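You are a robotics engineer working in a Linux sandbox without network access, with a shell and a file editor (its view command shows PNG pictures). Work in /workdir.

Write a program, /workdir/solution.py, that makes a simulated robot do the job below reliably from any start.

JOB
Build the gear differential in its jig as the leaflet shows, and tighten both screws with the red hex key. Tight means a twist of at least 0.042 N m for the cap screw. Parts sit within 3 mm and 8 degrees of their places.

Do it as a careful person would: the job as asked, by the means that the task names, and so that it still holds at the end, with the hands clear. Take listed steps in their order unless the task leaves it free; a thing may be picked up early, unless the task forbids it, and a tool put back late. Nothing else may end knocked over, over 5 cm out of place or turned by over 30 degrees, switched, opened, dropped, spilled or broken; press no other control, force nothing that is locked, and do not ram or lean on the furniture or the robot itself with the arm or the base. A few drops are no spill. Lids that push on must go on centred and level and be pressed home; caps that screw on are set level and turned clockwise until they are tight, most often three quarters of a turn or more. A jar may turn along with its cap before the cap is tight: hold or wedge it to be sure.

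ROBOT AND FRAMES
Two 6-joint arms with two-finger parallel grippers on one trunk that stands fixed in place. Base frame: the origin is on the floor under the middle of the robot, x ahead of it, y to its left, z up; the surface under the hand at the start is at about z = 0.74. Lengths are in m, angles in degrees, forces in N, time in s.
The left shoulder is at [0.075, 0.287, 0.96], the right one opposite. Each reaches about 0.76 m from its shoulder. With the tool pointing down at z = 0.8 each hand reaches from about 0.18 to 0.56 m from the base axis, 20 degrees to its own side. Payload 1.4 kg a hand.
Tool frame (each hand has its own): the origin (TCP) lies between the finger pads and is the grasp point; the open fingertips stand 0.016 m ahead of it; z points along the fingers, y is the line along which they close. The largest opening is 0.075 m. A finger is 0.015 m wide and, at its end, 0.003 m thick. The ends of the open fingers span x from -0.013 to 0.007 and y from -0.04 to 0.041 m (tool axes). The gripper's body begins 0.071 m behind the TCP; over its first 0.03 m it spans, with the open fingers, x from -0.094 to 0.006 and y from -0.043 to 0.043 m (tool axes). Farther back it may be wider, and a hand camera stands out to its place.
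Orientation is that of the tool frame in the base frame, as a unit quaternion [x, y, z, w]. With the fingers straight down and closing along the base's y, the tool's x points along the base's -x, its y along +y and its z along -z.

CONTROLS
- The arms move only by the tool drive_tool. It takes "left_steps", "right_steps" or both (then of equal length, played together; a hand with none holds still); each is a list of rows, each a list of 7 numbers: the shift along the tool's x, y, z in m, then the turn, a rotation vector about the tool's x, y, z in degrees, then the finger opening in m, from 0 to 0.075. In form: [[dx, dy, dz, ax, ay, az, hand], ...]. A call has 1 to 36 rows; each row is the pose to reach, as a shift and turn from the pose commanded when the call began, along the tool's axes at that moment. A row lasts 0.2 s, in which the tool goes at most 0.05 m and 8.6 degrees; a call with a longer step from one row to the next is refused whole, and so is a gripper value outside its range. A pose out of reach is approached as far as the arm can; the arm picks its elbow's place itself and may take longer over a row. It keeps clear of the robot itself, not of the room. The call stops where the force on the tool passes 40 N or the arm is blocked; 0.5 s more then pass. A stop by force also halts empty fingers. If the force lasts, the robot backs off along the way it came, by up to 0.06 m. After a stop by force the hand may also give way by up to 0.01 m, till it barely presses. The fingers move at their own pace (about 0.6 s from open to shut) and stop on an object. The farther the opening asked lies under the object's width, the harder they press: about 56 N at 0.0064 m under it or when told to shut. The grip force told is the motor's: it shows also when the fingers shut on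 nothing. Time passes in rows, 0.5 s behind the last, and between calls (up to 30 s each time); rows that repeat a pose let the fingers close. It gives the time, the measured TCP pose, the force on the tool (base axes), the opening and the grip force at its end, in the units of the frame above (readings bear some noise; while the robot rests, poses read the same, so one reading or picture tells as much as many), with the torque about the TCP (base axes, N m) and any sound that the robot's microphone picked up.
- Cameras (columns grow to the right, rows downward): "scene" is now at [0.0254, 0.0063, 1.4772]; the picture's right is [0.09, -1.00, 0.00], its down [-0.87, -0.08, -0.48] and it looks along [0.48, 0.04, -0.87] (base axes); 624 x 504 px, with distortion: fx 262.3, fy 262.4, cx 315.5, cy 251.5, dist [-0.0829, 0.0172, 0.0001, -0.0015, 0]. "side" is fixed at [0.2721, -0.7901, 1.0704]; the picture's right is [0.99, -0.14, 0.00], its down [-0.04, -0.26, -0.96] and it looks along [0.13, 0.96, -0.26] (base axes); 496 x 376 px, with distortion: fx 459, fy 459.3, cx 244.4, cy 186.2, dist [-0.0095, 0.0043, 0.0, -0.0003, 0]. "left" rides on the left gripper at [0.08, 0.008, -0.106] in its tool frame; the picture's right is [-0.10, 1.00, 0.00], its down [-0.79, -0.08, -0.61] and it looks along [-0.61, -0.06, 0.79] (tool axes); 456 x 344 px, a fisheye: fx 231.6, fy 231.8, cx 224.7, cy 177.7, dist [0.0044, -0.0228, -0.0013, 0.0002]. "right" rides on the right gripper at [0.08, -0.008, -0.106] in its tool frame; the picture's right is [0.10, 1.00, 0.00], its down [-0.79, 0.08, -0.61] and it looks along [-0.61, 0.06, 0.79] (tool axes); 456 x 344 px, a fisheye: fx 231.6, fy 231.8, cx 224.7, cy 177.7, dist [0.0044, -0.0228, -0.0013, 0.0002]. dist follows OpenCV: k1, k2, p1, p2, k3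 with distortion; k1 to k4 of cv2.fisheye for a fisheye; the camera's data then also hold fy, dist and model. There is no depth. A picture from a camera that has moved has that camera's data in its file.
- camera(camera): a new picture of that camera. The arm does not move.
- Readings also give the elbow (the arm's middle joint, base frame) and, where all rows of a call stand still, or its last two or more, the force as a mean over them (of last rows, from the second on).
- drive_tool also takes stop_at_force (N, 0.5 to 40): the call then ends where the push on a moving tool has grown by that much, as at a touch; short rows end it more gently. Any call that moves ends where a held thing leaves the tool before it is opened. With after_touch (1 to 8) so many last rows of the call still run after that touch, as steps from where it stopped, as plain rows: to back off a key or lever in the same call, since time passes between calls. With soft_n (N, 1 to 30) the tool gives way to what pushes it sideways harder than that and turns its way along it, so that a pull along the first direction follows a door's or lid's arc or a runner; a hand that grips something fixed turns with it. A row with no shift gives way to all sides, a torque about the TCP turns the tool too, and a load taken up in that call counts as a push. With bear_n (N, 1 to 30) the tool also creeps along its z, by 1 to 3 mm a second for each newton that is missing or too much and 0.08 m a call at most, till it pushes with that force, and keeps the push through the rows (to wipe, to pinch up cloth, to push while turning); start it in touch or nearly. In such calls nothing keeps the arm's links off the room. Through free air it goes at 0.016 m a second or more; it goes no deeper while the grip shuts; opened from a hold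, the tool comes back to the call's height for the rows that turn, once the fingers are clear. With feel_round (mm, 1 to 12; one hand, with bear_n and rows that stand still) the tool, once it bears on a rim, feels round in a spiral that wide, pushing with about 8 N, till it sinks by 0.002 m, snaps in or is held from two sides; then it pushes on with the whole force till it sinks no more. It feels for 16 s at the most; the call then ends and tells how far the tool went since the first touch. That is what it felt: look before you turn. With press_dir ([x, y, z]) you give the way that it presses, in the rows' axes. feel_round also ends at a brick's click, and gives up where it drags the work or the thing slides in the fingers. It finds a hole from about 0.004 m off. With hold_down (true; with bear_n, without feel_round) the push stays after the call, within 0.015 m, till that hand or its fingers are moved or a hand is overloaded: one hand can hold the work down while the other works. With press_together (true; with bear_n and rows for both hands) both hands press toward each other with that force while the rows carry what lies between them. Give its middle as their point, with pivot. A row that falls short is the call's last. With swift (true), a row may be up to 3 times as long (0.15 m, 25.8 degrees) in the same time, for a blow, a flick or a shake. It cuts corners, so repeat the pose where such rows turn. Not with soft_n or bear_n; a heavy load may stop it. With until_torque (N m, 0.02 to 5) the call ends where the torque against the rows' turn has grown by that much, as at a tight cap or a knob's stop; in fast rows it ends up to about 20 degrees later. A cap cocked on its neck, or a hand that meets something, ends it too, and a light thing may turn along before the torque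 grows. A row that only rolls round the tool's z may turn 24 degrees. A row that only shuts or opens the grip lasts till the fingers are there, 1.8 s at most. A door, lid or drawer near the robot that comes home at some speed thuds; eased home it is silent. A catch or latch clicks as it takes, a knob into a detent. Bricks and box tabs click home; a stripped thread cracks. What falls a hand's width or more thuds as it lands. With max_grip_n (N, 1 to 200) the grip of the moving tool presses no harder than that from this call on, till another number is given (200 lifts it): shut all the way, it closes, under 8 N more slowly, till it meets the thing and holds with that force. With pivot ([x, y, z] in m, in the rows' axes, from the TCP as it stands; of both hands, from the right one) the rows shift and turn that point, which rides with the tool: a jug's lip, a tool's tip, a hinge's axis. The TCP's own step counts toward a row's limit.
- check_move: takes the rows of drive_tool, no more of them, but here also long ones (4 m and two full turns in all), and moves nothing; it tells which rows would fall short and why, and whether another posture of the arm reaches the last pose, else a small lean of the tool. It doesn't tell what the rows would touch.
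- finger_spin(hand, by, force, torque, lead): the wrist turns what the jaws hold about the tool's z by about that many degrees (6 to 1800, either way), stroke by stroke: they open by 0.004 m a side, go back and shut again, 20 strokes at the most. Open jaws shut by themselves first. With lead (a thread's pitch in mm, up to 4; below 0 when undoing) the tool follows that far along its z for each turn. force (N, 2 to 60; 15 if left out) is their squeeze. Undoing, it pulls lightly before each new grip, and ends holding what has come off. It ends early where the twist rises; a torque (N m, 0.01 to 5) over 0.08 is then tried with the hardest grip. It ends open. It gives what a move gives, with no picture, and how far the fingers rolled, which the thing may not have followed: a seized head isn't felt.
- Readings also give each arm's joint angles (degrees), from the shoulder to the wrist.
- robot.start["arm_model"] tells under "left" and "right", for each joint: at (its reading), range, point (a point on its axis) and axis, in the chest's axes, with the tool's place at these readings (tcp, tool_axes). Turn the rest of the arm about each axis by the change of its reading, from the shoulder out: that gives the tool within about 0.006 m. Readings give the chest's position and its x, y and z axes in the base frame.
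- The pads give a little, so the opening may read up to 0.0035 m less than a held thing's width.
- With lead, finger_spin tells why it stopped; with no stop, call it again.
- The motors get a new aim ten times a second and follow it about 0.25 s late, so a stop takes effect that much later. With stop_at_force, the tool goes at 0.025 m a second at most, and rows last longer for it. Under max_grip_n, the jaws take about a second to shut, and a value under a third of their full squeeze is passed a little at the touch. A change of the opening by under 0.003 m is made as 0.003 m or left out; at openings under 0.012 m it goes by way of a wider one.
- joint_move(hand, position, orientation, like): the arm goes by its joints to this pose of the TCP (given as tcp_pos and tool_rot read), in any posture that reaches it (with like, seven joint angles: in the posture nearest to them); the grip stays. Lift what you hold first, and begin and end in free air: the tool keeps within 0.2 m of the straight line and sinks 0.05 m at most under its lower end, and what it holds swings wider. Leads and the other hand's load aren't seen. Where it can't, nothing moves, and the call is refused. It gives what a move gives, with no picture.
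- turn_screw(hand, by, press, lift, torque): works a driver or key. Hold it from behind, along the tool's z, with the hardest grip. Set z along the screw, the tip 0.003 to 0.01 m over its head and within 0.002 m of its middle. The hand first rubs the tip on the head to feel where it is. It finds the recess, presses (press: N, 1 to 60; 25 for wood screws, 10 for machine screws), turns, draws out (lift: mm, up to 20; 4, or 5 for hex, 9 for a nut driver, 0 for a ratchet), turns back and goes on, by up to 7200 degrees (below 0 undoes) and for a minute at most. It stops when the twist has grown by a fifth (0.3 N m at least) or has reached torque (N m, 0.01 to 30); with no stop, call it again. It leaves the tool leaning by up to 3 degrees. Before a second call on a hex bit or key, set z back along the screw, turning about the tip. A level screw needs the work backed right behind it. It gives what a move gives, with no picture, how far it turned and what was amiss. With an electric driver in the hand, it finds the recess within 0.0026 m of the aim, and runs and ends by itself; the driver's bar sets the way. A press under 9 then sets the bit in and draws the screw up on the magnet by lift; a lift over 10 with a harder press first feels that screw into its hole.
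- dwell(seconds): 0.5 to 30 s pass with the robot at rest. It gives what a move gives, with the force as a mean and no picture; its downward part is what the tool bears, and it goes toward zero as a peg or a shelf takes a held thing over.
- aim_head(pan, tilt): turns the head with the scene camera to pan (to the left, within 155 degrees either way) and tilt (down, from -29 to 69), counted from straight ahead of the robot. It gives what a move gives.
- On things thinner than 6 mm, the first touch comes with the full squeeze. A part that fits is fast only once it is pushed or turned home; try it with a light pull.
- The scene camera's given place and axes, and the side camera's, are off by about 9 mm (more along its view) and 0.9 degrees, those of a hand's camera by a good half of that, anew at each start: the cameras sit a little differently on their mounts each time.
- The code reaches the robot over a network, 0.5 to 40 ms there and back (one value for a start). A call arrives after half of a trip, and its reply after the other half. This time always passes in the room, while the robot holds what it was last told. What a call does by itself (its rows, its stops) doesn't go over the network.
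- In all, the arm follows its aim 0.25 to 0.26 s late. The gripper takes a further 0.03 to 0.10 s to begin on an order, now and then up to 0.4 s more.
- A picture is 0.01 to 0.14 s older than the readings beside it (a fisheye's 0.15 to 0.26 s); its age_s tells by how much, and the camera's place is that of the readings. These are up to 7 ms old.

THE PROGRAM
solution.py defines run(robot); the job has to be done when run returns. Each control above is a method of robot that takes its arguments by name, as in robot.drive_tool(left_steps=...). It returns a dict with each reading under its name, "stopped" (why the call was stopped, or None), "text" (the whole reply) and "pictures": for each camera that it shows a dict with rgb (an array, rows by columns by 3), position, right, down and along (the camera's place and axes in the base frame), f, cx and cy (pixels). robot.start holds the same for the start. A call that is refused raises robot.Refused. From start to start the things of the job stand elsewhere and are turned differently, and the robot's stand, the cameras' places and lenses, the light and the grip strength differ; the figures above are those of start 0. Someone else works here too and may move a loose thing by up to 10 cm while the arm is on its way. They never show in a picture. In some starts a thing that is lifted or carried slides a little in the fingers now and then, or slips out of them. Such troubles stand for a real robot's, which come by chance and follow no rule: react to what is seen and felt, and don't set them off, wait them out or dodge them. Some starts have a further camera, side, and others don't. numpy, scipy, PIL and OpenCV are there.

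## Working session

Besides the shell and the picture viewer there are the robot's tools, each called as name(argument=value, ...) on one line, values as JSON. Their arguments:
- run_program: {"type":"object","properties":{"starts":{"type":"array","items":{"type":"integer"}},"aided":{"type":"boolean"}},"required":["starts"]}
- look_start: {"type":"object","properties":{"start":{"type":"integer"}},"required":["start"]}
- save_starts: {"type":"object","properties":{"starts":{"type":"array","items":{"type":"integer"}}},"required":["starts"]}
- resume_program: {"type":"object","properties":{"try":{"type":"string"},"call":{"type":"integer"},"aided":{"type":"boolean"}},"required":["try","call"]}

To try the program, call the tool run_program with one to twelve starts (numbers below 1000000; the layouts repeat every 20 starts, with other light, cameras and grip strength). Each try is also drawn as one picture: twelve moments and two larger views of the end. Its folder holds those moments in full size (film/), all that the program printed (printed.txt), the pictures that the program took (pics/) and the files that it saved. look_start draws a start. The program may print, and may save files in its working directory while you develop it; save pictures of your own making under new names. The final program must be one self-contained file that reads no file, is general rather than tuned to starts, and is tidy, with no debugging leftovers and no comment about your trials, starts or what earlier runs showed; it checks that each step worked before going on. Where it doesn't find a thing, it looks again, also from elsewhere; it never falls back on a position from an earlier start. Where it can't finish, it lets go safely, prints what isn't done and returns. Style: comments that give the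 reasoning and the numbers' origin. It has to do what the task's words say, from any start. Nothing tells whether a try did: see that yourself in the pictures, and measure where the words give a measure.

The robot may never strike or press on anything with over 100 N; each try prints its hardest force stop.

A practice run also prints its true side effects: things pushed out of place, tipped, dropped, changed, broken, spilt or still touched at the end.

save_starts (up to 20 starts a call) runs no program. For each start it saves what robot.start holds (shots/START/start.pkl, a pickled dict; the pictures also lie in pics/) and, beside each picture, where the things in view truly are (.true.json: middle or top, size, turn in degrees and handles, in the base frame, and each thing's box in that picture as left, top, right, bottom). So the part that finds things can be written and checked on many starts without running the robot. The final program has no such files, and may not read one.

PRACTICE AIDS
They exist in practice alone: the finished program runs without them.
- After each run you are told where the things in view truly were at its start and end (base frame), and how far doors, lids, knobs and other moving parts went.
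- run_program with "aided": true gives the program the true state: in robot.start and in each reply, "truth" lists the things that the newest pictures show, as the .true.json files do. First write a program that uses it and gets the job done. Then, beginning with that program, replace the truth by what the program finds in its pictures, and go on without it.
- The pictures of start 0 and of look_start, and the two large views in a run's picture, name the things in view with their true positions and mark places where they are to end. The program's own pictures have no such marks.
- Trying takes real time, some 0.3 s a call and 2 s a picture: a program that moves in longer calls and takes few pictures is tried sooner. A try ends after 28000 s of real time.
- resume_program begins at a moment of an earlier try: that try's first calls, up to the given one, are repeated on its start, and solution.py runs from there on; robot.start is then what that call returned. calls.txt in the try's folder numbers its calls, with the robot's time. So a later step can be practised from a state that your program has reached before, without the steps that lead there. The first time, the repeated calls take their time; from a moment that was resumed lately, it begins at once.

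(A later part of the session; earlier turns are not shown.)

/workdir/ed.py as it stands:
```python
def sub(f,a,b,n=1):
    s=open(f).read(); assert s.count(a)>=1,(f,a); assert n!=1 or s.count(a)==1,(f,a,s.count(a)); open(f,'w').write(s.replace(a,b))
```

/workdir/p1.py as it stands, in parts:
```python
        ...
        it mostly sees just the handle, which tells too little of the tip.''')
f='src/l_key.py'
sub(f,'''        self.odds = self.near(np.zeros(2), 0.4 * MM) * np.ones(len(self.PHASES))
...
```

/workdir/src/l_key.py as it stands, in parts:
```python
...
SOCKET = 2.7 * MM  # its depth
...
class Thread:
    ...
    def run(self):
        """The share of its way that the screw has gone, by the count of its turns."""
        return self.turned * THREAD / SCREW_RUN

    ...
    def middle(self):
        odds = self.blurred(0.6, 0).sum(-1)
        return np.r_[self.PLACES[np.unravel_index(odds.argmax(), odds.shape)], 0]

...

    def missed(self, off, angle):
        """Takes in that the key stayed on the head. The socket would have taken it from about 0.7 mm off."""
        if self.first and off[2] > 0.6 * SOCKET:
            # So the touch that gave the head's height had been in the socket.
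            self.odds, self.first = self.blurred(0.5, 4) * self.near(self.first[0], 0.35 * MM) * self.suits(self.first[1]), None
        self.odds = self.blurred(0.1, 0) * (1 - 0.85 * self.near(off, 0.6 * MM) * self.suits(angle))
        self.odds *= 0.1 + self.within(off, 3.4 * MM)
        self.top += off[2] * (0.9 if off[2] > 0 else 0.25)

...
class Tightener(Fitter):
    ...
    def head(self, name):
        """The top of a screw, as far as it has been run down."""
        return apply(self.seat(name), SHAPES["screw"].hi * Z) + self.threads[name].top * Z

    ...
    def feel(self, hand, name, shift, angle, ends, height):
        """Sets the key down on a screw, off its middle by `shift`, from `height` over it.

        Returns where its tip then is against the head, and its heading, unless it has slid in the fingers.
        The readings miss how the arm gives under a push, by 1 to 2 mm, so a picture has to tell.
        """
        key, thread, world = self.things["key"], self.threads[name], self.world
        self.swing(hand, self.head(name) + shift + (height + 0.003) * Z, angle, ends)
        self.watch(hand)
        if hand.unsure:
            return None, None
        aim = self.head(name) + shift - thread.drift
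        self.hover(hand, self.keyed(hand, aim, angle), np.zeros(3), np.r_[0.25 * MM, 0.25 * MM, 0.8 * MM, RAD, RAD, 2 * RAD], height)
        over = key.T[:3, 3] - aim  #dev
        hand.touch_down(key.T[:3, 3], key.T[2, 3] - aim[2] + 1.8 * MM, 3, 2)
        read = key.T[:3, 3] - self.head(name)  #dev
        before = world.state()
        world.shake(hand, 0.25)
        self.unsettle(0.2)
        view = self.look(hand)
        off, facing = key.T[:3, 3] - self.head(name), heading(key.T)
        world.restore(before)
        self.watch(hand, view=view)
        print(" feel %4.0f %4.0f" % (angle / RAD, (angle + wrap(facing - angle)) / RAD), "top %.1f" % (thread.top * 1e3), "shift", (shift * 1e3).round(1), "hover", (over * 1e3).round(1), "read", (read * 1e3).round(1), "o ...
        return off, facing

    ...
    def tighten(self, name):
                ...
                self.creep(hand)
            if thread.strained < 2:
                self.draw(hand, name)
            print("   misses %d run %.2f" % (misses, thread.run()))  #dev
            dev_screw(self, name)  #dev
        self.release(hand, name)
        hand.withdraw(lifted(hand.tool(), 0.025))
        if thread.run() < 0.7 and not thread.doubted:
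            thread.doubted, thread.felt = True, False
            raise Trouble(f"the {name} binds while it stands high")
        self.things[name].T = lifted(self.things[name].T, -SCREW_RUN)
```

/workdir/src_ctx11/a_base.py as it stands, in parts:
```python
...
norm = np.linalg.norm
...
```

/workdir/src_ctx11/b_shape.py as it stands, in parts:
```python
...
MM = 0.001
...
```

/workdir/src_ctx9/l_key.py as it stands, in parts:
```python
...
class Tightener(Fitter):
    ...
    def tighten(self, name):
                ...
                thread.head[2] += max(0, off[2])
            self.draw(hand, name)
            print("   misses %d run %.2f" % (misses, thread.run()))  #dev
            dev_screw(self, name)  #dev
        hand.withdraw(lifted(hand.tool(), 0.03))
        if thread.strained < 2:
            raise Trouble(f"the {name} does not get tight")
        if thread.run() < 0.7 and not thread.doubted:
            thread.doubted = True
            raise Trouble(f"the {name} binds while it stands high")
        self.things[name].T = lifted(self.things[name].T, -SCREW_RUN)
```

```bash
cd /workdir && cat > p2.py <<'E'
from ed import sub
f='src/l_key.py'
sub(f,'''            if hand.unsure:
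                patience = 0
                continue
            # Beside a screw that is nearly down, the ring lies no deeper than the socket does.
            aside = norm((off - thread.middle())[:2]) > 2.8 * MM and thread.run() > 0.55
            if off[2] < (-SOCKET / 2 if aside else -SOCKET - 1.3 * MM):
''','''            if hand.unsure:
                patience = 0
            elif thread.beside(off):
''')
sub(f,'''    def missed(self, off, angle):
''','''    def beside(self, off):
        """Whether the key went down beside the head. Once that is nearly down, the ring lies no deeper than its socket."""
        aside = norm((off - self.middle())[:2]) > 2.8 * MM and self.run() > 0.55
        return off[2] < (-SOCKET / 2 if aside else -SOCKET - 1.3 * MM)

    def missed(self, off, angle):
''')
sub(f,"thread.doubted, thread.felt = True, False","thread.doubted = True")
E
python3 p2.py; awk '/^=== CHECKPOINT bearing/{on=1} on' runs/039_start159/out.txt | grep -v "settle\|relocate" | cut -c1-170 | head -50; cat src/m_job.py | sed -n 1,78p; sed -n 201,248p src/k_fit.py; sed -n 224,265p src/j_handle.py; sed -n '/def put_aside/,$p' src/j_handle.py
```

```text
=== CHECKPOINT bearing call 1147 t 1835.2 real 2828 cpu 177 MB 318
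 look 1150 left gear board 0.87|jig 0.46|flange board 0.94|ring 0.76|case 0.48|cup 0.38 [ 1.8 -0.6 -0.1 -0.1  0.   0.7] v1.7 m5 
 look 1152 left gear board 0.92|jig 0.80|flange board 0.86|ring 0.72|case 0.87|cup 0.28 [-0.   0.2  0.4  0.1 -0.  -0.2] v0.8 m1 
 look 1154 left gear board 0.92|jig 0.60|flange board 0.87|ring 0.73|case 0.60|cup 0.25 [ 0.1 -0.2 -0.1 -0.2  0.   0. ] v0.6 m0 
 look 1156 left gear board 0.90|jig 0.86|flange board 0.85|ring 0.76|case 0.71|cup 0.23 [ 0.5 -0.9 -0.6  0.2 -0.   0.4] v0.7 m2 
 look 1158 left gear board 0.90|jig 0.69|flange board 0.91|ring 0.78|case 0.79|cup 0.21 [-0.   0.   0.1 -0.4  0.1 -0.2] v0.6 m0 
     pose 0.23 0.34 5 5.0 [313.2 164.5 750.4] tilt 82 rest 0.9
     pose 0.15 0.17 5 5.0 [314.1 165.4 748.2] tilt 0 rest -2.8
     pose 0.21 0.34 5 5.0 [313.2 164.4 750.5] tilt 95 rest 1.7
     pose 0.23 0.35 5 5.0 [313.2 164.5 750.2] tilt 83 rest 0.8
     pose 0.29 0.29 5 5.0 [309.3 164.3 746.7] tilt 88 rest -1.7
     pose 0.17 0.27 5 5.0 [313.4 165.4 751.3] tilt 69 rest -0.1
     pose 0.29 0.23 5 5.0 [312.8 165.4 749. ] tilt 96 rest -0.1
     pose 0.20 0.32 5 5.0 [313.3 164.5 750.6] tilt 97 rest 1.3
     pose 0.26 0.24 5 5.0 [311.4 166.  749.6] tilt 101 rest -0.3
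     lying cup [0.046 0.048] 78 1
     pose 0.46 0.20 5 5.0 [311.5 165.2 748. ] tilt 90 rest -0.0
   spot cup [309. 168. 746.] 0.43
   spot cup [312. 150. 746.] 0.14
     pose 0.25 0.18 5 5.0 [310.4 166.2 747.1] tilt 0 rest -3.9
     pose 0.22 0.32 5 5.0 [313.4 164.4 750.2] tilt 94 rest 1.4
     pose 0.23 0.35 5 5.0 [313.2 164.5 750.3] tilt 83 rest 1.0
     pose 0.34 0.23 5 5.0 [310.7 165.7 749.6] tilt 85 rest 0.6
     pose 0.26 0.23 5 5.0 [310.9 165.6 753. ] tilt 68 rest 1.5
     pose 0.30 0.30 5 5.0 [309.9 163.7 745.9] tilt 86 rest -2.8
     pose 0.19 0.32 5 5.0 [313.2 164.6 750.8] tilt 99 rest 1.3
     pose 0.27 0.22 5 5.0 [311.7 166.2 749.3] tilt 108 rest -1.7
     lying cup [0.045 0.049] 78 1
     pose 0.45 0.19 5 5.0 [311.3 165.1 748. ] tilt 90 rest -0.0
     pose 0.19 0.25 5 5.0 [312.7 160.6 745.8] tilt 0 rest -5.2
     pose 0.20 0.33 5 5.0 [313.2 164.5 750.7] tilt 95 rest 1.7
     pose 0.22 0.36 5 5.0 [313.2 164.5 750.3] tilt 82 rest 0.9
     pose 0.14 0.23 5 5.0 [311.4 161.5 742.3] tilt 92 rest -5.6
     pose 0.21 0.26 5 5.0 [312.  161.5 742.7] tilt 94 rest -6.1
     pose 0.23 0.35 5 5.0 [313.2 164.5 750.2] tilt 83 rest 1.0
     pose 0.19 0.37 5 5.0 [308.4 165.  747.4] tilt 84 rest -1.7
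     pose 0.15 0.27 5 5.0 [313.9 163.5 749.5] tilt 61 rest -2.8
     lying cup [0.042 0.048] 78 1
     pose 0.46 0.20 5 5.0 [311.5 165.  748. ] tilt 90 rest -0.0
  THING cup found 0.68 [303.6 166.2 748. ] tilt 90 yaw 169 | truth [ 0.4 -0.2  0. ] tilt 88 yaw -17
plan cup left 5.78 [-10.  26. 141.  11.  15. -90.] [-35.  18. 163. -70.   6.   2.] 0.032 bend 127 149 lean 70 [-3.  -0.  12.4] to [361.  69. 829.] tilt 0
 look 1160 left gear board 0.90|jig 0.70|ring 0.62|case 0.72|cup 0.45 [ 2.1 -0.5 -0.2 -0.6  0.1 -0.4] v1.6 m6 
 look 1162 left gear board 0.90|jig 0.67|ring 0.54|case 0.72|cup 0.35 [ 0.3 -0.1 -0.1 -0.1  0.   0.3] v0.7 m1 
 look 1165 left gear board 0.87|jig 0.64|ring 0.56|case 0.73|cup 0.29 [-0.2 -0.2  0.3  0.1 -0.   0. ] v0.6 m1 
 look 1168 left gear board 0.87|jig 0.64|ring 0.55|case 0.77|cup 0.30 [-0.2 -0.1  0.5  0.1 -0.   0.2] v0.6 m1 
gripped 0.0148 [ 0.5  0.2 -0.1  0.7 -0.2 -0.2]
 look 1170 left gear board 0.89|jig 0.63|ring 0.53|case 0.72|cup 0.40 [-0.3  0.5 -0.6  0.  -0.   0.2] v1.3 m1 
 look 1172 left gear board 0.93|jig 0.68|ring 0.62|case 0.79 
in hand 0.0148 [ 0.1  0.5  0.   0.   0.6 -0.4]
 look 1174 left jig 0.79|ring 0.63|case 0.63|flange board 0.88 


# ---------------------------------------------------------------------------- the whole job

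ATTEMPTS = 6  # at each step


class Builder(Tightener):
    """Takes the leaflet's steps in their order, and each again after a mishap."""

    def steps(self):
        names = list(FITS)
        return ([(name, self.put_in, name) for name in names[:8]] + [(name + " tight", self.tighten, name) for name in SCREWS]
                + [("key back", self.return_key)] + [(name, self.put_in, name) for name in names[8:]])

    def recover(self):
        """After a mishap: forgets what is lost, gets the hands clear, and puts down what is held but the key."""
        for hand in self.hands:
            thing = self.world.held(hand)
            if thing and not hand.hold.has(hand.opening):
                self.last_seen[thing.name] = thing.centre()
                self.world.forget(thing.name)
                hand.grip(hand.hold.eased)
            if not hand.exact:
                hand.resync()
            if hand.tool()[2, 3] < 0.93:
                hand.withdraw(lifted(hand.tool(), 0.04) if self.world.held(hand) else backed(hand.tool(), 0.04))
        self.unsettle()
        for hand in self.hands:
            if self.world.held(hand) and hand is not self.key_hand():
                self.put_aside(hand)

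    def attempt(self, step, *arguments):
        self.tried = []
        for count in range(ATTEMPTS):
            try:
                if count:
                    self.recover()
                return step(*arguments)
            except Trouble as trouble:
                if isinstance(trouble, Spoilt) or count == ATTEMPTS - 1:
                    raise
                self.stand += 0.008 * isinstance(trouble, TooNear)
                print(f"{trouble}; trying again")

    def build(self):
        if self.table is None:
            self.attempt(self.take_stock)
            dev_mark(self, "stock")  #dev
        for title, *step in self.steps():
            if title not in self.done:
                self.attempt(*step)
                self.done.append(title)
                dev_mark(self, title)  #dev

    def tidy(self):
        """Leaves nothing in the hands and takes them clear, as far as each of these steps can be done."""
        def stow_key(way):
            if self.key_hand():
                self.recover()
                way()

        self.deadline = self.world.time + 200
        steps = [self.recover, lambda: stow_key(self.return_key), lambda: stow_key(lambda: self.put_aside(self.key_hand()))]
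        for step in steps + [lambda: self.park(self.left), lambda: self.park(self.right)]:
            try:
                step()
            except Trouble as trouble:
                print(trouble)


def run(robot):
    builder = Builder(robot)
    try:
        builder.build()
    except Trouble as trouble:
        print(f"Stopped, as {trouble}. Not done:", ", ".join(step[0] for step in builder.steps() if step[0] not in builder.done))
    builder.tidy()
    def fetch(self, name):
        """Takes a part so that it can be put in. Returns the hand and the fold of the seat, or None if it is in already.

        A part that lies awkwardly is first stood up on a free spot, unless it would hardly stay standing;
        if it can't even be stood up from where it lies, it is laid down elsewhere.
        """
        fit = self.fits[name]

        def plans(thing):
            hold = hold_for(thing)
            # A dowel that catches the lightly held gasket tips it, unless it lies on the closing line.
            uses = self.placing(seats, self.headroom(name) - fit.drop, 0.6 * (name == "gasket") * self.seat(name)[:3, 0])
            direct = None if hold is SHANK else self.plan(thing, hold, uses)
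            awkward = not direct or hold.sway > 0 and hold.tilt(thing.T) > 15 and abs(direct.grip[2, 2]) < math.cos(27 * RAD)
            detour = self.plan(thing, hold, self.resting(thing, hold)) if awkward and hold is not HOLDS["key"] else None
            return direct, None if direct and detour and hold.tilt(detour.place) > 45 else detour

        def prospect(thing):
            direct, detour = plans(thing)
            return detour.cost + 2 if detour else direct.cost if direct else 20

        for rounds_left in (3, 2, 1, 0):
            thing = self.study(name)
            if self.sits(thing):
                return None
            if name in SCREWS:
                # One that was picked up lying is held from the side, where a finger would meet the ring first.
                fit.drop = 2.5 * MM * (thing.T[2, 2] < 0.7)
            seats = [lifted(self.seat(name, fold), fit.drop) for fold in range(fit.folds)]
            direct, detour = plans(thing)
            if detour and rounds_left:
                self.take(thing, detour)
                self.tried.pop()
                self.put_aside(detour.hand, prospect)
            elif direct:
                self.take(thing, direct)
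                return direct.hand, [seat is direct.place for seat in seats].index(True)
            else:
                break
        raise Trouble(f"no grip on the {name}")

    def put_in(self, name):
        taken = self.fetch(name)
        if taken:
            self.insert(taken[0], name, taken[1])
            self.inspect(taken[0], name)
        if name in ("case", "ring"):
            self.firm.append(name)
    def free_spots(self, name):
        """Three bare places on the table, as far from other things as may be, that both hands reach well."""
        xy = np.stack(np.meshgrid(np.arange(0.25, 0.52, 0.02), np.arange(-0.16, 0.17, 0.02)), -1).reshape(-1, 2)
        xy = xy[within(self.table, xy, 0.05)]
        pts = np.c_[xy, np.full(len(xy), TABLE + 0.005)]
        clear = np.min([norm(xy[:, None] - apply(t.T, t.shape.skin[::3])[:, :2], axis=2).min(1)
                        for t in [*self.things.values(), *self.walls] if t.name != name], 0)
        clear[np.min([self.things[mark].distance(pts) for mark in MARKS], 0) < 0] = 0
        cost = 6 * np.exp(-clear / 0.035) + [sum(min(1.5, self.strain(
            hand, pointing(p + 0.04 * Z, bearing(hand.chain.base, p)))) for hand in self.hands) for p in pts]
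        spots = []
        for _ in range(3):
            spots.append(pts[cost.argmin()])
            cost += 9 * (norm(pts - spots[-1], axis=1) < 0.09)
        return spots

    def resting(self, thing, hold, most=4):
        """The `uses` for `plan` when a thing is to be put on a free spot: upright if that can be done, else lying."""
        spots, rated = self.free_spots(thing.name), {}

        def rest(spot, roll, pitch, grip):
            T = pointing(spot, roll, pitch) @ inv(grip)
            return lifted(T, np.r_[(spot - thing.at(T).centre())[:2], TABLE - lowest(thing.at(T))])

        def ways(hand, grip):
            for pitch in range(-60, 61, 5):
                tilt = hold.tilt(pointing(Z, 0, pitch) @ inv(grip))
                cost = tilt / 25 + 3 * (hold.sway == 0) if tilt < hold.sway + 2.6 else 5 if abs(tilt - hold.lying) < 8 else None
                for i, roll in itertools.product(range(len(spots)), range(0, 360, 20)) if cost is not None else ():
                    T = rest(spots[i], roll, pitch, grip) @ grip
                    yield cost + 0.7 * i + 2 * (1 + T[2, 2]) + self.strain(hand, T, lifted(T, 0.04), backed(T, 0.04)), i, roll, pitch, tilt > 35

        def uses(hand, grip):
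            key = hand, *(grip[2, :3]).round(3)
            if key not in rated:
                # The best ways, upright and lying, of each 40 degrees of turn, as the room may rule some out.
                found = sorted(way for way in ways(hand, grip) if way[0] < math.inf)
                rated[key] = [way for lying in (False, True) for way in sorted(
                    {(way[1], way[2] // 40): way for way in found[::-1] if way[4] == lying}.values())[:most]]
            return [(cost, rest(spots[i], roll, pitch, grip)) for cost, i, roll, pitch, _ in rated[key]]
        return uses

    def put_aside(self, hand, prospect=lambda thing: 0):
        """Puts the held thing on a free spot, or failing that where it was taken from.

        `prospect` tells the cost of going on from a place where the thing would be lying.
        """
        thing, grip = self.world.held(hand), inv(self.load(hand)[1])
        fingers, best = finger_shape(hand.hold.width, hand.hold.eased), (40, self.homes[thing.name])
        for cost, T in self.resting(thing, hand.hold, 14)(hand, grip):
            cost += self.crowding(hand, T @ grip, fingers, thing.name)
            if hand.hold.tilt(T) > 55:
                cost += max(3, prospect(thing.at(T)) if cost + 3 < best[0] else 0)
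            print("   rest", round(cost, 1), (T[:3, 3] * 1e3).round(), T[:3, 2].round(1))  #dev
            best = min(best, (cost, T), key=lambda rest: rest[0])
        self.set_down(hand, best[1])
```

```bash
cd /workdir && awk '/^=== CHECKPOINT bearing/{on=1} on' runs/039_start159/out.txt | grep -v "settle\|relocate\|pose\|lying\|spot" | sed -n '14,200p' | sed -E 's/ look ([0-9]+) (left|right) .*\|(cup.*)/ L\1 \2 \3/; s/ look ([0-9]+) (left|right) [^\[]*$/ L\1/' | cut -c1-175 | head -34; sed -n 70,135p src/k_fit.py; grep -n "fell short\|out of reach" runs/039_start159/calls.txt | head -3 | cut -c1-400
```

```text
 L1170 left cup 0.40 [-0.3  0.5 -0.6  0.  -0.   0.2] v1.3 m1 
 L1172
in hand 0.0148 [ 0.1  0.5  0.   0.   0.6 -0.4]
 L1174
   watch 0.45 0.68 [ 2.  -2.2  0.6 -2.7 -1.8  0. ] (np.int64(265), np.float64(0.8)) SLIP
 L1176
 L1177
 L1179 right cup 0.62 [-1.   4.6 -4.1  1.3  0.6 -0. ] v2.0 m5 
 L1180
   watch 0.43 0.59 [ 1.5 -1.5  0.7 -0.7 -0.2  0. ] (np.int64(267), np.float64(0.7715355805243446)) SLIP
   observed [-0.5  0.2 -0.1  0.3  0.3 -0. ] at point [-0.5  0.2 -0.1]
 L1190
   hover 0 [ 0.6 -0.1 14.9 -0.2  0.2  0.5]
 touch [ 0.1  0.3 12.7  0.   0.5  0.5]
 down [ 2.1 -3.5 12.5 -0.9 -1.3 -0.5] [0.3 0.3 0.6]
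   twist [ 0.6 -9.9 12.1 -1.6 -0.7 34.1] [1.  1.9 4.1]
   twist [ 2.2 -2.3 11.9 -1.1 -0.9 -0.1] [-1.1 -0.2  3.9]
   twist [  4.7  -3.6  12.   -0.7  -1.  -35.5] [-1.2 -1.7  4.3]
   twist [-0.6 -4.5 12.4 -0.7 -1.  -1.3] [ 1.5 -1.9  1.2]
 L1206
 L1207
 L1209 right cup 0.60 [-0.8  3.8 -3.3  1.   0.7  0. ] v2.0 m3 
 L1210
   observed [-1.4  1.4 -0.6  0.1 -0.2  0. ] at point [-1.4  1.4 -0.6]
 L1215
   hover 1 [ 0.6 -0.3 14.7 -0.8 -0.9  0.7]
 touch [-0.4 -0.2 12.1 -0.6 -0.6  0.7]
 down [ 3.7 -3.1 12.3 -0.8 -1.5 -0.4] [-0.2 -0.4 -0.1]
   twist [  1.3 -10.6  11.5  -1.3  -0.5  34.1] [-0.6  0.9  3.5]
   twist [ 3.2 -2.4 11.4 -0.7 -1.2 -0.4] [-0.6  0.6  4.4]
   twist [  6.5  -2.3  12.1  -0.1  -2.  -35.5] [-0.6 -2.2  2.9]
   twist [ 0.6 -3.9 12.1 -0.6 -0.9 -0.8] [ 0.9 -0.2  2.5]
 L1226
 L1229
    def enter(self, hand, name, fold, height, floor):
        """Gets the held part started where it engages, at `height` over its seat, and takes it down to `floor`."""
        thing, fit = self.things[name], self.fits[name]
        foot = Z * (thing.shape.lo if thing.T[2, 2] > 0 else thing.shape.hi)
        allow = np.r_[0.3 * MM, 0.3 * MM, MM, RAD, RAD, (0.7 if 1 < fit.folds < ROUND else 3) * RAD]

        def goal(up):
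            T = self.seat(name, fold) @ inv(self.load(hand)[1])
            along = unit(T[:3, 1] * [1, 1, 0])
            return lifted(T, offer[0] * np.cross(Z, along) + offer[1] * along + up * Z)

        def over():
            return thing.T[2, 3] - self.seat(name)[2, 3]

        for count, offer in enumerate(OFFERS):
            hand.slide(goal(height + GAP + 0.002), 0.008, count == 0)
            hand.unsure |= count in (1, 8)
            for _ in range(2):
                self.watch(hand)
                if hand.unsure:
                    self.show(hand, apply(thing.T, foot))
                    if name != "key" and hand.follow([goal(height + GAP)])[0, 2] - hand.chain.crank < SHAKY - 2 * RAD:
                        raise Trouble(f"the {name} sits askew in the fingers, and the arm would have to stretch too far")
                self.hover(hand, goal(height), foot, allow, GAP)
            print("   hover", count, (gap(thing.T, self.seat(name, fold)) * SC).round(1), end="")  #dev
            hand.touch_down(apply(thing.T, foot), over() - height + 0.0015, 1.5)
            print(" touch", (gap(thing.T, self.seat(name, fold)) * SC).round(1), end="")  #dev
            hand.slide(goal(floor - 0.001), 0.003, False)
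            print(" down", (gap(thing.T, self.seat(name, fold)) * SC).round(1), hand.force)  #dev
            for start, end in ((0, 1), (1, 0), (0, -1), (-1, 0)) if fit.twist else ():
                if over() > floor + 0.0018:
                    hand.press_round(goal(floor), apply(thing.T, foot), start * fit.twist, end * fit.twist, 3)
                    print("   twist", (gap(thing.T, self.seat(name, fold)) * SC).round(1), hand.force)  #dev
            self.unsettle()
            if over() < floor + 0.0018:
                return
        hand.withdraw(lifted(hand.tool(), 0.01))
        raise Trouble(f"the {name} does not go in")

    def insert(self, hand, name, fold):
        thing, fit = self.things[name], self.fits[name]
        self.travel(hand, lifted(self.seat(name, fold) @ inv(self.load(hand)[1]), self.headroom(name)))
        self.watch(hand, True)
        hand.unsure |= hand.hold is FALLEN_KEY
        for height in fit.heights:
            self.enter(hand, name, fold, height, max(fit.drop, height - 0.006))
        # Folds are alike, so the part's axes are now counted like its base's; a round part keeps its own.
        seat = self.seat(name)
        seat = turned(seat, seat[:3, 3], (heading(thing.T) - heading(seat)) * (fit.folds in (1, ROUND)))
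        if fit.heights[-1] - 0.006 > fit.drop:
            hand.slide(lifted(hand.tool(), (seat - thing.T)[:3, 3] + (fit.drop - 0.001) * Z), 0.004, False)
        print("   home", (gap(thing.T, seat) * SC).round(1), hand.force)  #dev
        if name == "key" and thing.T[2, 3] > seat[2, 3] + fit.drop + 0.006:
            raise Trouble("the key sticks high in its holder")
        if name in SCREWS:
            # A screw's tip tends to stay on the edge of the gasket's hole, 2.3 mm short of the thread.
            hand.stir(thing.T[:3, 3], 3, 3)
            print("   stirred", (gap(thing.T, seat) * SC).round(1), hand.force)  #dev
            hand.touch_down(thing.centre(), 0, 0)
        if fit.push:
            hand.touch_down(thing.centre(), 0, fit.push)
            print("   pushed", (gap(thing.T, seat) * SC).round(1), hand.force)  #dev
            hand.touch_down(thing.centre(), 0, 0)
        self.unsettle()
        self.let_go(hand, seat, spread([0.6, 0.6, 0.3], [0.3, 0.3, 1.5]), max(0.03, self.headroom(name) - fit.drop))
```

```bash
cd /workdir && awk '/^=== CHECKPOINT bearing/{on=1} on' runs/039_start159/out.txt | grep -v "settle\|relocate\|pose\|lying\|spot\|twist\|^ look\|^ down\|^ touch" | sed -n '9,200p' | cut -c1-150 | awk '!/^   rest/ || n++<3' | head -36; sed -n 5,34p src/k_fit.py | cut -c1-170; python3 show.py 039_start159 1190 1206 1207 1209 -r 35 -t cup -b -s 220 -c 8
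```

```text
   hover 0 [ 0.6 -0.1 14.9 -0.2  0.2  0.5]
   observed [-1.4  1.4 -0.6  0.1 -0.2  0. ] at point [-1.4  1.4 -0.6]
   hover 1 [ 0.6 -0.3 14.7 -0.8 -0.9  0.7]
   hover 2 [ 1.4 -0.9 14.3 -0.3 -0.3 -0.9]
   hover 3 [ 0.2 -0.  15.5  0.1 -0.4  1.5]
   hover 4 [ 1.1 -0.2 14.8 -0.3 -0.3  0.7]
   watch 0.50 0.62 [ 1.2 -1.3  0.1  0.6  1.1  0.1] None 
   watch 0.54 0.64 [ 0.9 -1.1 -0.  -0.1  0.4  0. ] None 
   hover 5 [-0.  -0.7 14.3 -0.4 -0.2  0.2]
   watch 0.47 0.70 [ 1.4 -1.6 -0.1  0.1  0.8  0.1] (np.int64(383), np.float64(0.6840731070496083)) SLIP
   watch 0.52 0.71 [ 1.4 -1.2  0.7 -0.3  0.1  0. ] (np.int64(306), np.float64(0.7483660130718954)) SLIP
   observed [-0.2  0.  -0.  -0.3 -0.2  0. ] at point [-0.2  0.  -0. ]
   hover 6 [ 2.  -1.7 15.8 -0.4  0.4  0.5]
   home [ -5.1 -11.2  -0.9  -0.9   2.7  -2.3] [-1.8 -1.5 -0.8]
  [1293 drive_tool]  | left hand out of reach, approached as far as the arm can: row 3 (row 3: the arm would meet the robot's body; short by 0.031 m a
the left arm fell short; trying again
   rest inf [249.  42. 742.] [ 0.1 -0.2  1. ]
   rest inf [248.  41. 742.] [ 0.2 -0.1  1. ]
   rest inf [250.  42. 741.] [-0.  -0.1  1. ]
   set down [-2.4  2.9 -2.5  0.9  0.7  0.1]
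  THING cup found 0.71 [241.4  43.6 748. ] tilt 90 yaw -151 | truth [-0.4 -0.6  0. ] tilt 88 yaw -155
plan cup left 11.37 [-58.  54.  84.  63.  -6.   3.] [-57.  50.  89.  57.  -6.   2.] 0.032 bend 70 75 lean 70 [-3.  -0.  12.4] to [255.  31. 750.] tilt
gripped 0.0148 [ 0.1 -0.3  0.7 -0.1  0.5  0.7]
in hand 0.0148 [ 0.2 -0.5  0.9 -0.3 -0.4 -0.6]
   watch 0.52 0.70 [ 0.4 -0.6 -1.2 -3.  -1.7  0.2] (np.int64(272), np.float64(0.5257352941176471)) 
   set down [-1.3  1.  -1.2  0.2 -0.  -0.1]
  THING cup found 0.66 [242.9  40.1 748. ] tilt 90 yaw -152 | truth [ 0.1 -0.1  0. ] tilt 88 yaw -155
plan cup left 11.37 [-58.  55.  82.  64.  -7.   3.] [-57.  50.  89.  57.  -6.   2.] 0.032 bend 69 76 lean 70 [-3.  -0.  12.4] to [255.  31. 750.] tilt
   BOARD MOVED gear board [ 0.202  0.852 -0.009 -0.002 -0.003  0.45 ]
gripped 0.0148 [ 0.1  0.5 -0.3  0.1  0.1  0.2]
in hand 0.0148 [-0.2 -0.1 -0.4  0.3 -0.4 -1. ]
   watch 0.53 0.64 [ 0.5 -0.7 -1.5 -3.2 -1.8  0.1] None 
   watch 0.43 0.64 [ 0.6 -1.  -1.3 -3.7 -2.1  0.3] (np.int64(297), np.float64(0.45454545454545453)) 
   set down [-2.3  2.7 -2.   1.1  0.8  0.2]
  THING cup found 0.67 [241.9  42.1 748. ] tilt 90 yaw -151 | truth [ 0.1 -0.1  0. ] tilt 88 yaw -156
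plan cup left 11.77 [-60.  54.  83.  63. -11.  -1.] [-57.  50.  89.  57.  -6.   2.] 0.032 bend 70 76 lean 70 [-3.  -0.  12.4] to [255.  31. 750.] tilt
class Fit:
    """How a part sits on its base and gets there, in mm.

    `at` is its frame in the base's, `folds` the number of turns about its axis that are as good. It begins to
    engage at each of the `heights` over its seat, and is let go at `drop`, where the fingers would meet the case.
    `twist` (degrees) is how far it is wiggled if it does not go in, `push` (N) how hard it is pressed home.
    """

    def __init__(self, base, at, folds, heights, drop=0, twist=0, push=0):
        self.base, self.at, self.folds, self.twist, self.push = base, at, folds, twist * RAD, push
        self.heights, self.drop = np.array(heights) * MM, drop * MM


ROUND = 24  # folds that stand for any turn
FITS = {"case": Fit("jig", spot(0, 0, 28.5, 90), 2, [14.3], twist=5),
        "lower sun": Fit("case", spot(0, 0, -10.3), ROUND, [29.8], 25.3),
        "cross": Fit("case", spot(0, 0, 31.5, 45), 4, [8.8], 5.8, 5),
        "upper sun": Fit("case", spot(0, 0, 73.3) @ frame(R=rx(math.pi)), ROUND, [3], 1.5),
        "gasket": Fit("case", spot(0, 0, 38.3), 4, [5.7], 3),
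        "ring": Fit("case", spot(0, 0, 39.8), 4, [33.5, 4.2], twist=4),
        "first screw": Fit("ring", spot(PITCH / MM, 0, -2.3), ROUND, [9.5]),
        "second screw": Fit("ring", spot(PITCH / MM, 0, -2.3, 180), ROUND, [9.5]),
        "bearing": Fit("ring", spot(0, 0, 9.9), ROUND, [11.1], push=20),
        "cup": Fit("ring", spot(0, 0, 21.2), ROUND, [12.3], twist=35, push=15)}
GAP = 2.5 * MM  # a part is lined up this far over where it engages; heights are known to about a millimetre
# Where a part is offered while it does not go in, against the aim: across the closing line, where its place in the
# fingers is least sure, and along it. Holes take it from about 0.5 mm off.
OFFERS = MM * np.array([(0, 0), (0, 0), (-0.8, 0), (0.8, 0), (0, 0.7), (0, -0.7), (-1.6, 0), (1.6, 0), (0, 0),
                        (-0.9, 0.9), (0.9, -0.9), (-0.9, -0.9), (0.9, 0.9), (0, 1.5), (0, -1.5)])

[1190, 1206, 1207, 1209]
```

View /workdir/view/a.png

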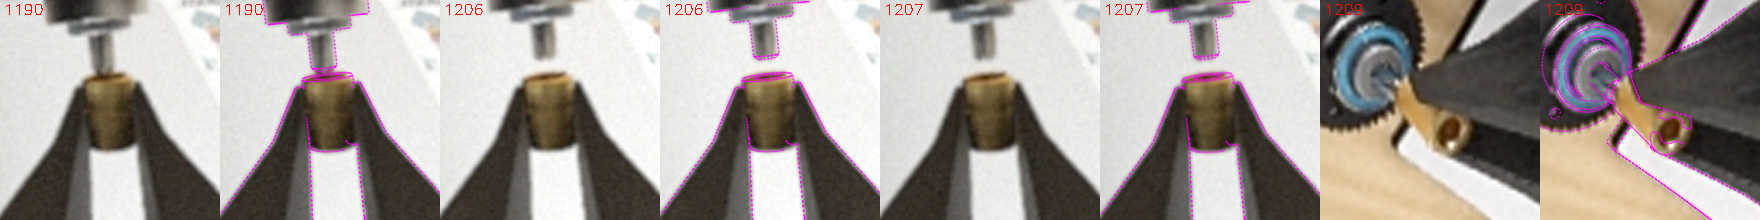

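```bash
cd /workdir && awk '/^=== CHECKPOINT case/{exit} /^=== CHECKPOINT stock/{on=1} on' runs/039_start155/out.txt | grep -v "settle\|relocate\|pose\|lying\|spot\|twist\|^ look\|^ down\|^ touch\|  rest\|gripped\|watch\|in hand" | sed -E 's/\[[^]]*\] \[[^]]*\] 0\.0[0-9]+ bend [0-9]+ [0-9]+//; s/ +/ /g' | awk '!/hover/ || n++%6==0' | cut -c1-125 | head -48; echo; awk '/^=== CHECKPOINT second screw/{exit} /^=== CHECKPOINT first screw/{on=1} on' runs/039_start146/out.txt | grep "THING\|trying\|spot\|^plan\|hunt" | sed -E 's/\[[^]]*\] \[[^]]*\] 0\.0[0-9]+ bend [0-9]+ [0-9]+//; s/ +/ /g' | cut -c1-125 | head -14;  grep -n "second screw" runs/039_start146/out.txt | grep "THING\|trying" | cut -c1-140 | head -5
```

```text
=== CHECKPOINT stock call 29 t 58.0 real 247 cpu 60 MB 316
 THING case found 0.83 [215.6 202.1 766.1] tilt 87 yaw 84 | truth [-1.6 -0.1 -0.1] tilt 87 yaw -94
plan case left 9.26 lean 80 [ 0. -0. 8.] to [261. -39. 770.] tilt 95
 set down [-1.4 1.3 -1.2 0.6 0.4 0. ]
 THING case found 0.81 [245.1 -22. 765.6] tilt 87 yaw -155 | truth [-1.1 -0. 0.4] tilt 87 yaw -154
plan case left 9.16 lean 80 [ 0. -0. 8.] to [261. -39. 770.] tilt 95
 set down [-0.6 3.2 -2.1 0.7 0.5 0.2]
 THING case found 0.72 [250.7 -37.8 765. ] tilt 87 yaw -154 | truth [-0.7 -0.2 1. ] tilt 87 yaw -154
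plan case left 9.16 lean 80 [ 0. -0. 8.] to [261. -59. 770.] tilt 95
 set down [-1.1 2.2 -2.6 0.9 0.5 0.3]
 THING case found 0.74 [250.7 -38.1 765.3] tilt 87 yaw -154 | truth [-0.7 0.1 0.7] tilt 87 yaw -154
no grip on the case; trying again
 THING case found 0.71 [250.6 -38. 764.6] tilt 87 yaw -154 | truth [-0.6 -0. 1.4] tilt 87 yaw -154
plan case left 9.16 lean 80 [ 0. -0. 8.] to [261. -59. 770.] tilt 95
 set down [-0.6 3. -3.3 0.8 0.5 0.2]
 THING case found 0.78 [250.2 -37.3 765.9] tilt 87 yaw 29 | truth [-1.2 0.3 0.1] tilt 87 yaw -154
plan case left 9.19 lean 80 [ 0. -0. 8.] to [261. -59. 770.] tilt 95
 BOARD MOVED flange board [ 1.381 -0.368 -0.11 0.011 0.042 0.419]
 set down [-1.5 1.5 -2.3 0.6 0.3 -0.1]
 THING case found 0.74 [249. -39.2 766.3] tilt 88 yaw 28 | truth [-1. 0.2 -0.3] tilt 87 yaw -154
plan case left 9.18 lean 80 [ 0. -0. 8.] to [261. -59. 770.] tilt 95
 set down [-2.2 1.9 -2.2 0.9 0.5 -0.1]
 THING case found 0.75 [248.1 -39.3 766.5] tilt 87 yaw -158 | truth [-1.1 0.3 -0.5] tilt 87 yaw -154
no grip on the case; trying again
 THING case found 0.74 [248.4 -39.2 764.8] tilt 88 yaw -154 | truth [-1.4 0.2 1.2] tilt 87 yaw -154
plan case left 9.16 lean 80 [ 0. -0. 8.] to [261. -59. 770.] tilt 95
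 set down [-2.6 1.5 -3.3 0.9 0.7 0. ]
 THING case found 0.78 [248.7 -38.7 765.9] tilt 87 yaw -80 | truth [-0.7 0.7 0.1] tilt 87 yaw -154
plan case left 9.18 lean 80 [0. 0. 8.] to [261. -59. 770.] tilt 95
 set down [-2. 2.5 -2.3 1. 0.5 -0. ]
 THING case found 0.78 [248.8 -37.7 766.2] tilt 87 yaw 28 | truth [-0.8 -0.3 -0.2] tilt 87 yaw -154
plan case left 9.19 lean 80 [ 0. -0. 8.] to [261. -59. 770.] tilt 95
 set down [-1.1 2.2 -2.4 0.7 0.5 0.2]
 THING case found 0.75 [248.2 -39.4 766.3] tilt 87 yaw 28 | truth [-0.2 0.4 -0.3] tilt 87 yaw -154
plan case left 6.8 lean 60 [-0. -0. 13.6] to [356. -30. 769.] tilt 0
 hover 0 [ 1.5 0.7 15.4 1.6 -0.3 0.1]
 observed [ 0.1 0.4 -0.1 0.6 0.1 0.1] at point [ 0.1 0.4 -0.1]
 hover 6 [ 1.2 1.8 14.7 -0.5 0.1 0.2]
 observed [ 0.2 0.4 -0.1 0.7 -0.4 -0. ] at point [ 0.2 0.4 -0.1]
 hover 12 [-0.2 -0.4 15.7 -0.9 0.2 0.3]
the case does not go in; trying again
 set down [-3.7 5.2 -2.8 1.2 1.1 -0. ]
 THING case found 0.82 [466.7 -52.6 765.1] tilt 88 yaw -139 | truth [-0.7 0.6 0.9] tilt 87 yaw -141
plan case right 3.97 lean 40 [ 0. -0. 8.] to [250. -40. 740.] tilt 0
 set down [-1.4 -2.7 -1.6 -1.5 -0.2 0. ]
 THING case found 0.97 [248.4 -40.8 761.2] tilt 0 yaw 134 | truth [-0.4 -0.2 0.8] tilt 0 yaw 134
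plan case right 0.18 lean 0 [ 0. -0. 8.] to [356. -30. 769.] tilt 0
 home [ 0.2 0.3 -0.4 0.2 -0.1 -0.1] [1. 0.8 1. ]

 spot screw [434. 172. 753.] 0.28
 spot screw [422. 178. 769.] 0.07
 THING second screw found 0.74 [422.9 169.9 747.4] tilt 0 yaw -0 | truth [ 33.1 -27.9 67.6] tilt 0 yaw 58 BAD
no grip on the second screw; trying again
 spot screw [431. 171. 755.] 0.33
 THING second screw found 0.73 [422.7 169.7 747.6] tilt 0 yaw 0 | truth [ 33.3 -27.7 67.4] tilt 0 yaw 58 BAD
no grip on the second screw; trying again
 spot screw [434. 171. 753.] 0.24
 spot screw [422. 177. 769.] 0.05
 THING second screw found 0.73 [423.3 171.5 748.5] tilt 15 yaw -1 | truth [ 32.7 -29.5 66.5] tilt 0 yaw 58 BAD
no grip on the second screw; trying again
 spot screw [431. 170. 755.] 0.27
 THING second screw found 0.74 [423. 169.9 747.2] tilt 0 yaw 0 | truth [ 33. -27.9 67.8] tilt 0 yaw 58 BAD
no grip on the second screw; trying again
335:  THING second screw found 0.74 [422.7 170.3 749.5] tilt 0 yaw -0 | truth [ 122.3 -153.3   -0.5] tilt 0 yaw -79 BAD
775:  THING second screw found 0.74 [422.9 169.9 747.4] tilt 0 yaw -0 | truth [ 33.1 -27.9  67.6] tilt 0 yaw 58 BAD
776:no grip on the second screw; trying again
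798:  THING second screw found 0.73 [422.7 169.7 747.6] tilt 0 yaw 0 | truth [ 33.3 -27.7  67.4] tilt 0 yaw 58 BAD
799:no grip on the second screw; trying again
```

```bash
cd /workdir && sed -n 58,141p src/i_stock.py; grep -h "THING.*screw found" runs/039*/out.txt | awk '{printf "%s%s ", $5, ($NF=="BAD"?"!":"")}'; echo; sed -n 300,336p runs/039_start146/out.txt | grep -v "pose\|look" | cut -c1-120 | tail -12
```

```text
        for view in views:
            before = view.T
            locate_camera(view, [self.things[name] for name in MARKS], self.walls, spread(2, 0.5))
            view.own, view.cache = [t.at(view.T @ inv(before) @ t.T) for t in view.own], {}
        return views

    def seek(self, names, views, *area):
        """Enters those of the named parts that the views show. Returns the merit of each that was found."""
        others = self.walls + [t for t in self.things.values() if t.name not in MARKS + tuple(names)]
        finder, merits = Finder(views, [self.things[name] for name in MARKS], others, self.table, *area), {}
        for kind in LOOKS:
            wanted = [name for name in KIND if name in names and KIND[name] == kind]
            found = finder.find(kind, len(wanted), self.things.get(wanted[0])) if wanted else []
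            # Of the two suns, the one that is more head up goes in first.
            for name, (merit, thing, cov) in zip(wanted, sorted(found, key=lambda fit: -fit[1].T[2, 2])):
                name = wanted[-1] if kind == "sun" and thing.T[2, 2] < -0.5 and wanted[-1] not in merits and len(found) == 1 else name
                self.world.put(Thing(name, thing.shape, thing.T), cov + spread(0.5, 0.7))
                merits[name], self.last_seen[name], self.sightings[name] = merit, thing.centre(), views
                dev_thing(self, name, "found %.2f" % merit)  #dev
        for view in views:
            view.cache = {}
        return merits

    def take_stock(self):
        self.find_furniture()
        views = []
        for stations in (SURVEY, WIDER):
            views += self.survey(stations)
            self.seek([name for name in KIND if name not in self.things], views)
            if len(self.things) == len(KIND):
                break

    def nearer(self, point):
        return min(self.hands, key=lambda hand: norm(hand.chain.base - point))

    def look_round(self, point, turns, slope, distance, *wanted, hand=None):
        """Views of a point with the given or the nearer hand, from bearings turned by `turns` from the arm's own."""
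        hand = hand or self.nearer(point)
        course = bearing(hand.chain.base, point)
        if any(thing.name in SCREWS for thing in wanted) and point[2] > TABLE + 0.06:
            # On the dark ring a screw's head stands out only when it is seen outward, across the ring's edge.
            course, slope = bearing(self.things["ring"].centre(), point), 55
            hand = min(self.hands, key=lambda h: abs(wrap(bearing(h.chain.base, point) - course, 360)))
        self.park(self.other(hand))
        return sum((self.behold(hand, point, course + turn, slope, distance, *wanted) for turn in turns), [])

    def hunt(self, name):
        """Looks for a part that is not at its place: nearby first, then all over the table."""
        self.world.forget(name)
        if name in self.last_seen:
            point = np.r_[self.last_seen[name][:2], TABLE + 0.01]
            views = self.look_round(point, (70, 25, -25, -70), 12, 0.25)
            if self.seek([name], views, point, 0.16).get(name, 0) > 0.6:
                return
            self.world.forget(name)
        views = []
        for stations in (SURVEY, WIDER):
            views += self.survey(stations)
            if self.seek([name], views):
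                return
        raise Trouble(f"the {name} was not found")

    def study(self, name):
        """Finds a loose part's exact pose in close views."""
        for _ in range(3):
            if name not in self.things:
                self.hunt(name)
            thing = self.things[name]
            point = thing.centre()
            views = self.look_round(point, (-55, 55, 0), 25, 0.18, thing)
            if name == "cup" and thing.T[2, 2] < 0.7:
                # A slot that lies level shows only from the side.
                hand = self.nearer(point)
                turn = wrap(bearing(np.zeros(3), thing.T[:3, 2]) + 90 - bearing(hand.chain.base, point), 180)
                views += self.look_round(point, (turn - 20, turn + 20), 55, 0.17, thing)
            score = max([view.scores.get(name) or 0 for view in views], default=0)
            if score > PRESENT:
                older = [view for view in self.sightings.get(name, ()) if view.usable(view.project(point))]
                views += sorted(older, key=lambda view: norm(view.T[:3, 3] - point))[:2]
            # The search by silhouette knows only parts that lie low, not those on the assembly.
            if lowest(thing) < TABLE + 0.024 and self.seek([name], views, point, 0.018) or score > 2 * PRESENT:
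                return self.things[name]
            self.world.forget(name)
        raise Trouble(f"the {name} can't be made out")
1.05 1.25 1.18 1.26 1.22 1.25 1.26 1.25 1.08 1.06 1.10 1.17 1.21 1.19 1.06 1.21 1.16 1.19 0.74! 1.21 0.74! 0.73! 0.73! 0.74! 0.77! 0.68! 0.94 1.05 1.07 1.15 1.25 1.14 1.26 1.15 1.17 1.15 1.20 1.14 1.07 1.11 1.15 1.02 1.20 1.11 0.97 1.20 0.91 1.23 1.06 1.01 1.09 1.13 1.10 0.97 1.20 1.17 
  THING second screw found 0.74 [422.7 170.3 749.5] tilt 0 yaw -0 | truth [ 122.3 -153.3   -0.5] tilt 0 yaw -79 BAD
=== CHECKPOINT stock call 59 t 153.2 real 405 cpu 97 MB 433
```

```bash
cd /workdir && sed -n '/    def find(self, kind/,$p' src/h_find.py | cut -c1-170; grep -n "^LOOKS" -A8 src/h_find.py | cut -c1-170; awk '/^=== CHECKPOINT stock/{exit} 1' runs/039_start146/out.txt | grep "spot screw\|THING.*\(cup\|screw\)\|spot cup" | cut -c1-110 | head -20
```

```text
    def find(self, kind, count, earlier=None):
        """Up to `count` parts of a kind, each as (merit, part, covariance); `earlier` is one as it was last seen."""
        def best(fits, least):
            kept = []
            for merit, thing, cov in sorted(fits, key=lambda fit: -fit[0]):
                if merit > least and all(norm(thing.centre() - other.centre()) > 1.2 * thing.shape.hi[1]
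                                         and apart(thing, other) > -0.003 for _, other, _ in kept):
                    kept.append((merit, thing, cov))
            return kept[:count]

        found = self.identify(kind, apply(earlier.T, earlier.shape.skin.mean(0)), [earlier.T]) if earlier else []
        for point in self.spots(kind, 2 if earlier else 9):
            sure = [thing for _, thing, _ in best(found, 0.8)]
            if len(sure) < count and all(norm(thing.centre() - point) > thing.shape.radius for thing in sure):
                found += self.identify(kind, point)
        chosen = best(found, 0.6 if kind == "screw" else 0.45)
        for _, thing, _ in chosen:
            self.known = self.known + [Thing(f"{kind} {len(self.known)}", thing.shape, thing.T)]
            for clue in self.clues:
                clue.hide(thing)
        return chosen
91:LOOKS = {"key": ("red", "grey"), "case": ("orange", "glare"), "gasket": ("green",), "bearing": ("cyan", "grey"),
92-         "ring": ("dark", "grey"), "cross": ("gold", "brass", "dark", "grey"), "sun": ("grey", "dark"),
93-         "cup": ("brass",), "screw": ("dark", "grey")}
94-
95-
96-class Clues:
97-    """What a view shows that the table and the known things don't explain."""
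98-
99-    def __init__(self, view, marks, others, table):
   spot cup [439. 229. 746.] 0.92
   spot cup [520. 427. 751.] 0.36
   spot cup [454. 214. 746.] 0.33
   spot cup [421. 232. 759.] 0.18
   spot cup [514. 409. 767.] 0.12
   spot cup [502. 427. 767.] 0.12
   spot cup [523. 445. 746.] 0.1
   spot cup [553.  19. 751.] 0.1
   spot cup [541.   4. 767.] 0.05
  THING cup found 0.69 [517.  428.2 748. ] tilt 90 yaw 171 | truth [1.  2.8 0. ] tilt 90 yaw -5
   spot screw [ 427. -170.  761.] 0.33
   spot screw [439. 229. 746.] 0.27
   spot screw [427.  61. 746.] 0.05
   spot screw [445. 244. 769.] 0.05
   spot screw [451.  61. 746.] 0.04
   spot screw [445.  49. 761.] 0.04
   spot screw [421.  43. 769.] 0.04
   spot screw [424. 250. 769.] 0.04
   spot screw [ 433. -182.  746.] 0.03
  THING first screw found 1.19 [ 416.8 -169.9  755.6] tilt 0 yaw -0 | truth [ 0.2 -1.1  1.4] tilt 0 yaw 25
```

```bash
cd /workdir && grep -h "THING.*screw found" runs/03[5-8]*/out.txt | awk '$5<0.92{printf "%s%s ", $5, ($NF=="BAD"?"!":"")}'; echo; cat t46.py | cut -c1-200 | head -30; sed -n '/    def spots(self/,/    def [a-z]*(self, kind, point/p' src/h_find.py | head -32 | cut -c1-170; awk '/^=== CHECKPOINT stock/{exit} 1' runs/039_start146/out.txt | grep "spot screw" | tail -9 | tr -s ' ' | tr '\n' ';'
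```

```text
0.91! 0.65! 0.79! 0.82! 0.86 0.85! 0.81 0.76 0.82! 0.85! 0.84! 0.86! 
# replays the close-view searches of runs 036/037:  python3 t46.py PART/OF [run:id filter...] [-v]
import lib
from lib import *
import re,builtins,time
G=lib.__dict__;verbose='-v' in sys.argv
G['print']=builtins.print if verbose else lambda *a,**k:None
G['dev_thing']=lambda *a:None
def cases():
    for f in sorted(glob.glob('runs/03[6-9]*/out.txt')+glob.glob('runs/04*/out.txt')):
        ids=[];stock=False
        for l in open(f):
            if 'CHECKPOINT stock' in l: stock=True;ids=[]
            m=re.match(r' look (\d+) .*',l)
            if m: ids.append(int(m[1]))
            if l.startswith(('plan','===')) or 'trying again' in l or 'set down' in l: ids=[]
            m=re.match(r'  THING (.*) found (\S+) \[(.*?)\] tilt (\d+) yaw \S+ \| truth \[(.*?)\] tilt (\d+) yaw (\S+)',l)
            if m and stock and len(ids)>=2:
                d=np.array(m[5].split(),float)
                yield f[5:-8],ids,m[1],float(m[2]),(np.array(m[3].split(),float)+d)/1e3,int(m[6]),norm(d),int(m[4])
            if m: ids=[]
part,of=map(int,sys.argv[1].split('/'));flt=[a for a in sys.argv[2:] if a!='-v'];cell=None
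for n,(run,ids,name,merit,true,tilt,err,tilt0) in enumerate(cases()):
    if n%of!=part or flt and not any(a=='%s:%d'%(run[9:],ids[-1]) or a==name.replace(' ','_') for a in flt): continue
    if not cell or cell.run!=run:
        cell=dev_load('runs/%s/cp_stock.pkl'%run);cell.run=run;cell.first=dict(cell.sightings);cell.robot=type('R',(),{'truth':cell.seen_truth})
    V=[dev_load('runs/%s/v/%04d.pkl'%(run,i)) for i in ids[-5:] if os.path.exists('runs/%s/v/%04d.pkl'%(run,i))]
    V=[v for v in V if name in v[2] and v[0].steady]
    if len(V)<2: continue
    cell.things.clear();cell.things.update({t.name:t for t in V[-1][1]});cell.world.grips={}
    thing=cell.things[name];point=thing.centre();views=[v[0] for v in V];off=dev_off(cell)
    def spots(self, kind, count):
        """The places where most views agree on a patch of the kind's telling colour and size."""
        shape, votes = SHAPES[kind], []
        size = min(shape.hi[1], 0.014)
        maps = []
        for clue in self.clues:
            seen, blur = clue.evidence(LOOKS[kind][:1]).clip(0), max(1, 0.6 * size * clue.view.f[0] / 0.25)
            maps.append(cv2.GaussianBlur(seen, (0, 0), blur) - 0.8 * cv2.GaussianBlur(seen, (0, 0), 4 * blur))
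        heights = np.r_[0.006, 0.015, shape.skin[:, 2].mean() + np.array([0, 0.008, 0.016])]
        for height in heights:
            total, weight = 0, 0.5
            for clue, picture in zip(self.clues, maps):
                pts = self.floor + height * Z
                near = np.minimum(1, (0.27 / norm(pts - clue.view.T[:3, 3], axis=-1)) ** 3)
                seen, valid = np.moveaxis(clue.at(np.dstack([picture, clue.valid]), pts), -1, 0)
                total, weight = total + near * seen, weight + near * valid
            votes.append(total / weight * self.open)
        level, votes, found = np.argmax(votes, 0), np.max(votes, 0), []
        while len(found) < count and votes.max() > 0.03:
            i = np.unravel_index(votes.argmax(), votes.shape)
            found.append(self.floor[i] + heights[level[i]] * Z)
            print("   spot", kind, (found[-1] * 1e3).round(0), votes.max().round(2))  #dev
            votes[norm(self.floor - self.floor[i], axis=-1) < shape.radius + 0.003] = 0
        return found

    def witnesses(self, point, radius):
        """Up to five clues that show the point well, from sides as different as may be."""
        ball = point + radius * np.r_[np.eye(3), -np.eye(3), [[0, 0, 0]]]
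        pool = [(clue.at(clue.valid, ball).mean() * 0.25 / norm(clue.view.T[:3, 3] - point), clue) for clue in self.clues]
        chosen = []
        while pool and len(chosen) < 5:
            def worth(entry):
 spot screw [592. -65. 746.] 0.35; spot screw [589. -50. 746.] 0.34; spot screw [577. -41. 755.] 0.23; spot screw [430. 175. 761.] 0.17; spot screw [553. 19. 755.] 0.16; spot screw [586. -83. 746.] 0.11; spot screw [439. -74. 753.] 0.1; spot screw [439. 232. 746.] 0.08; spot screw [496. 73. 755.] 0.08;
```

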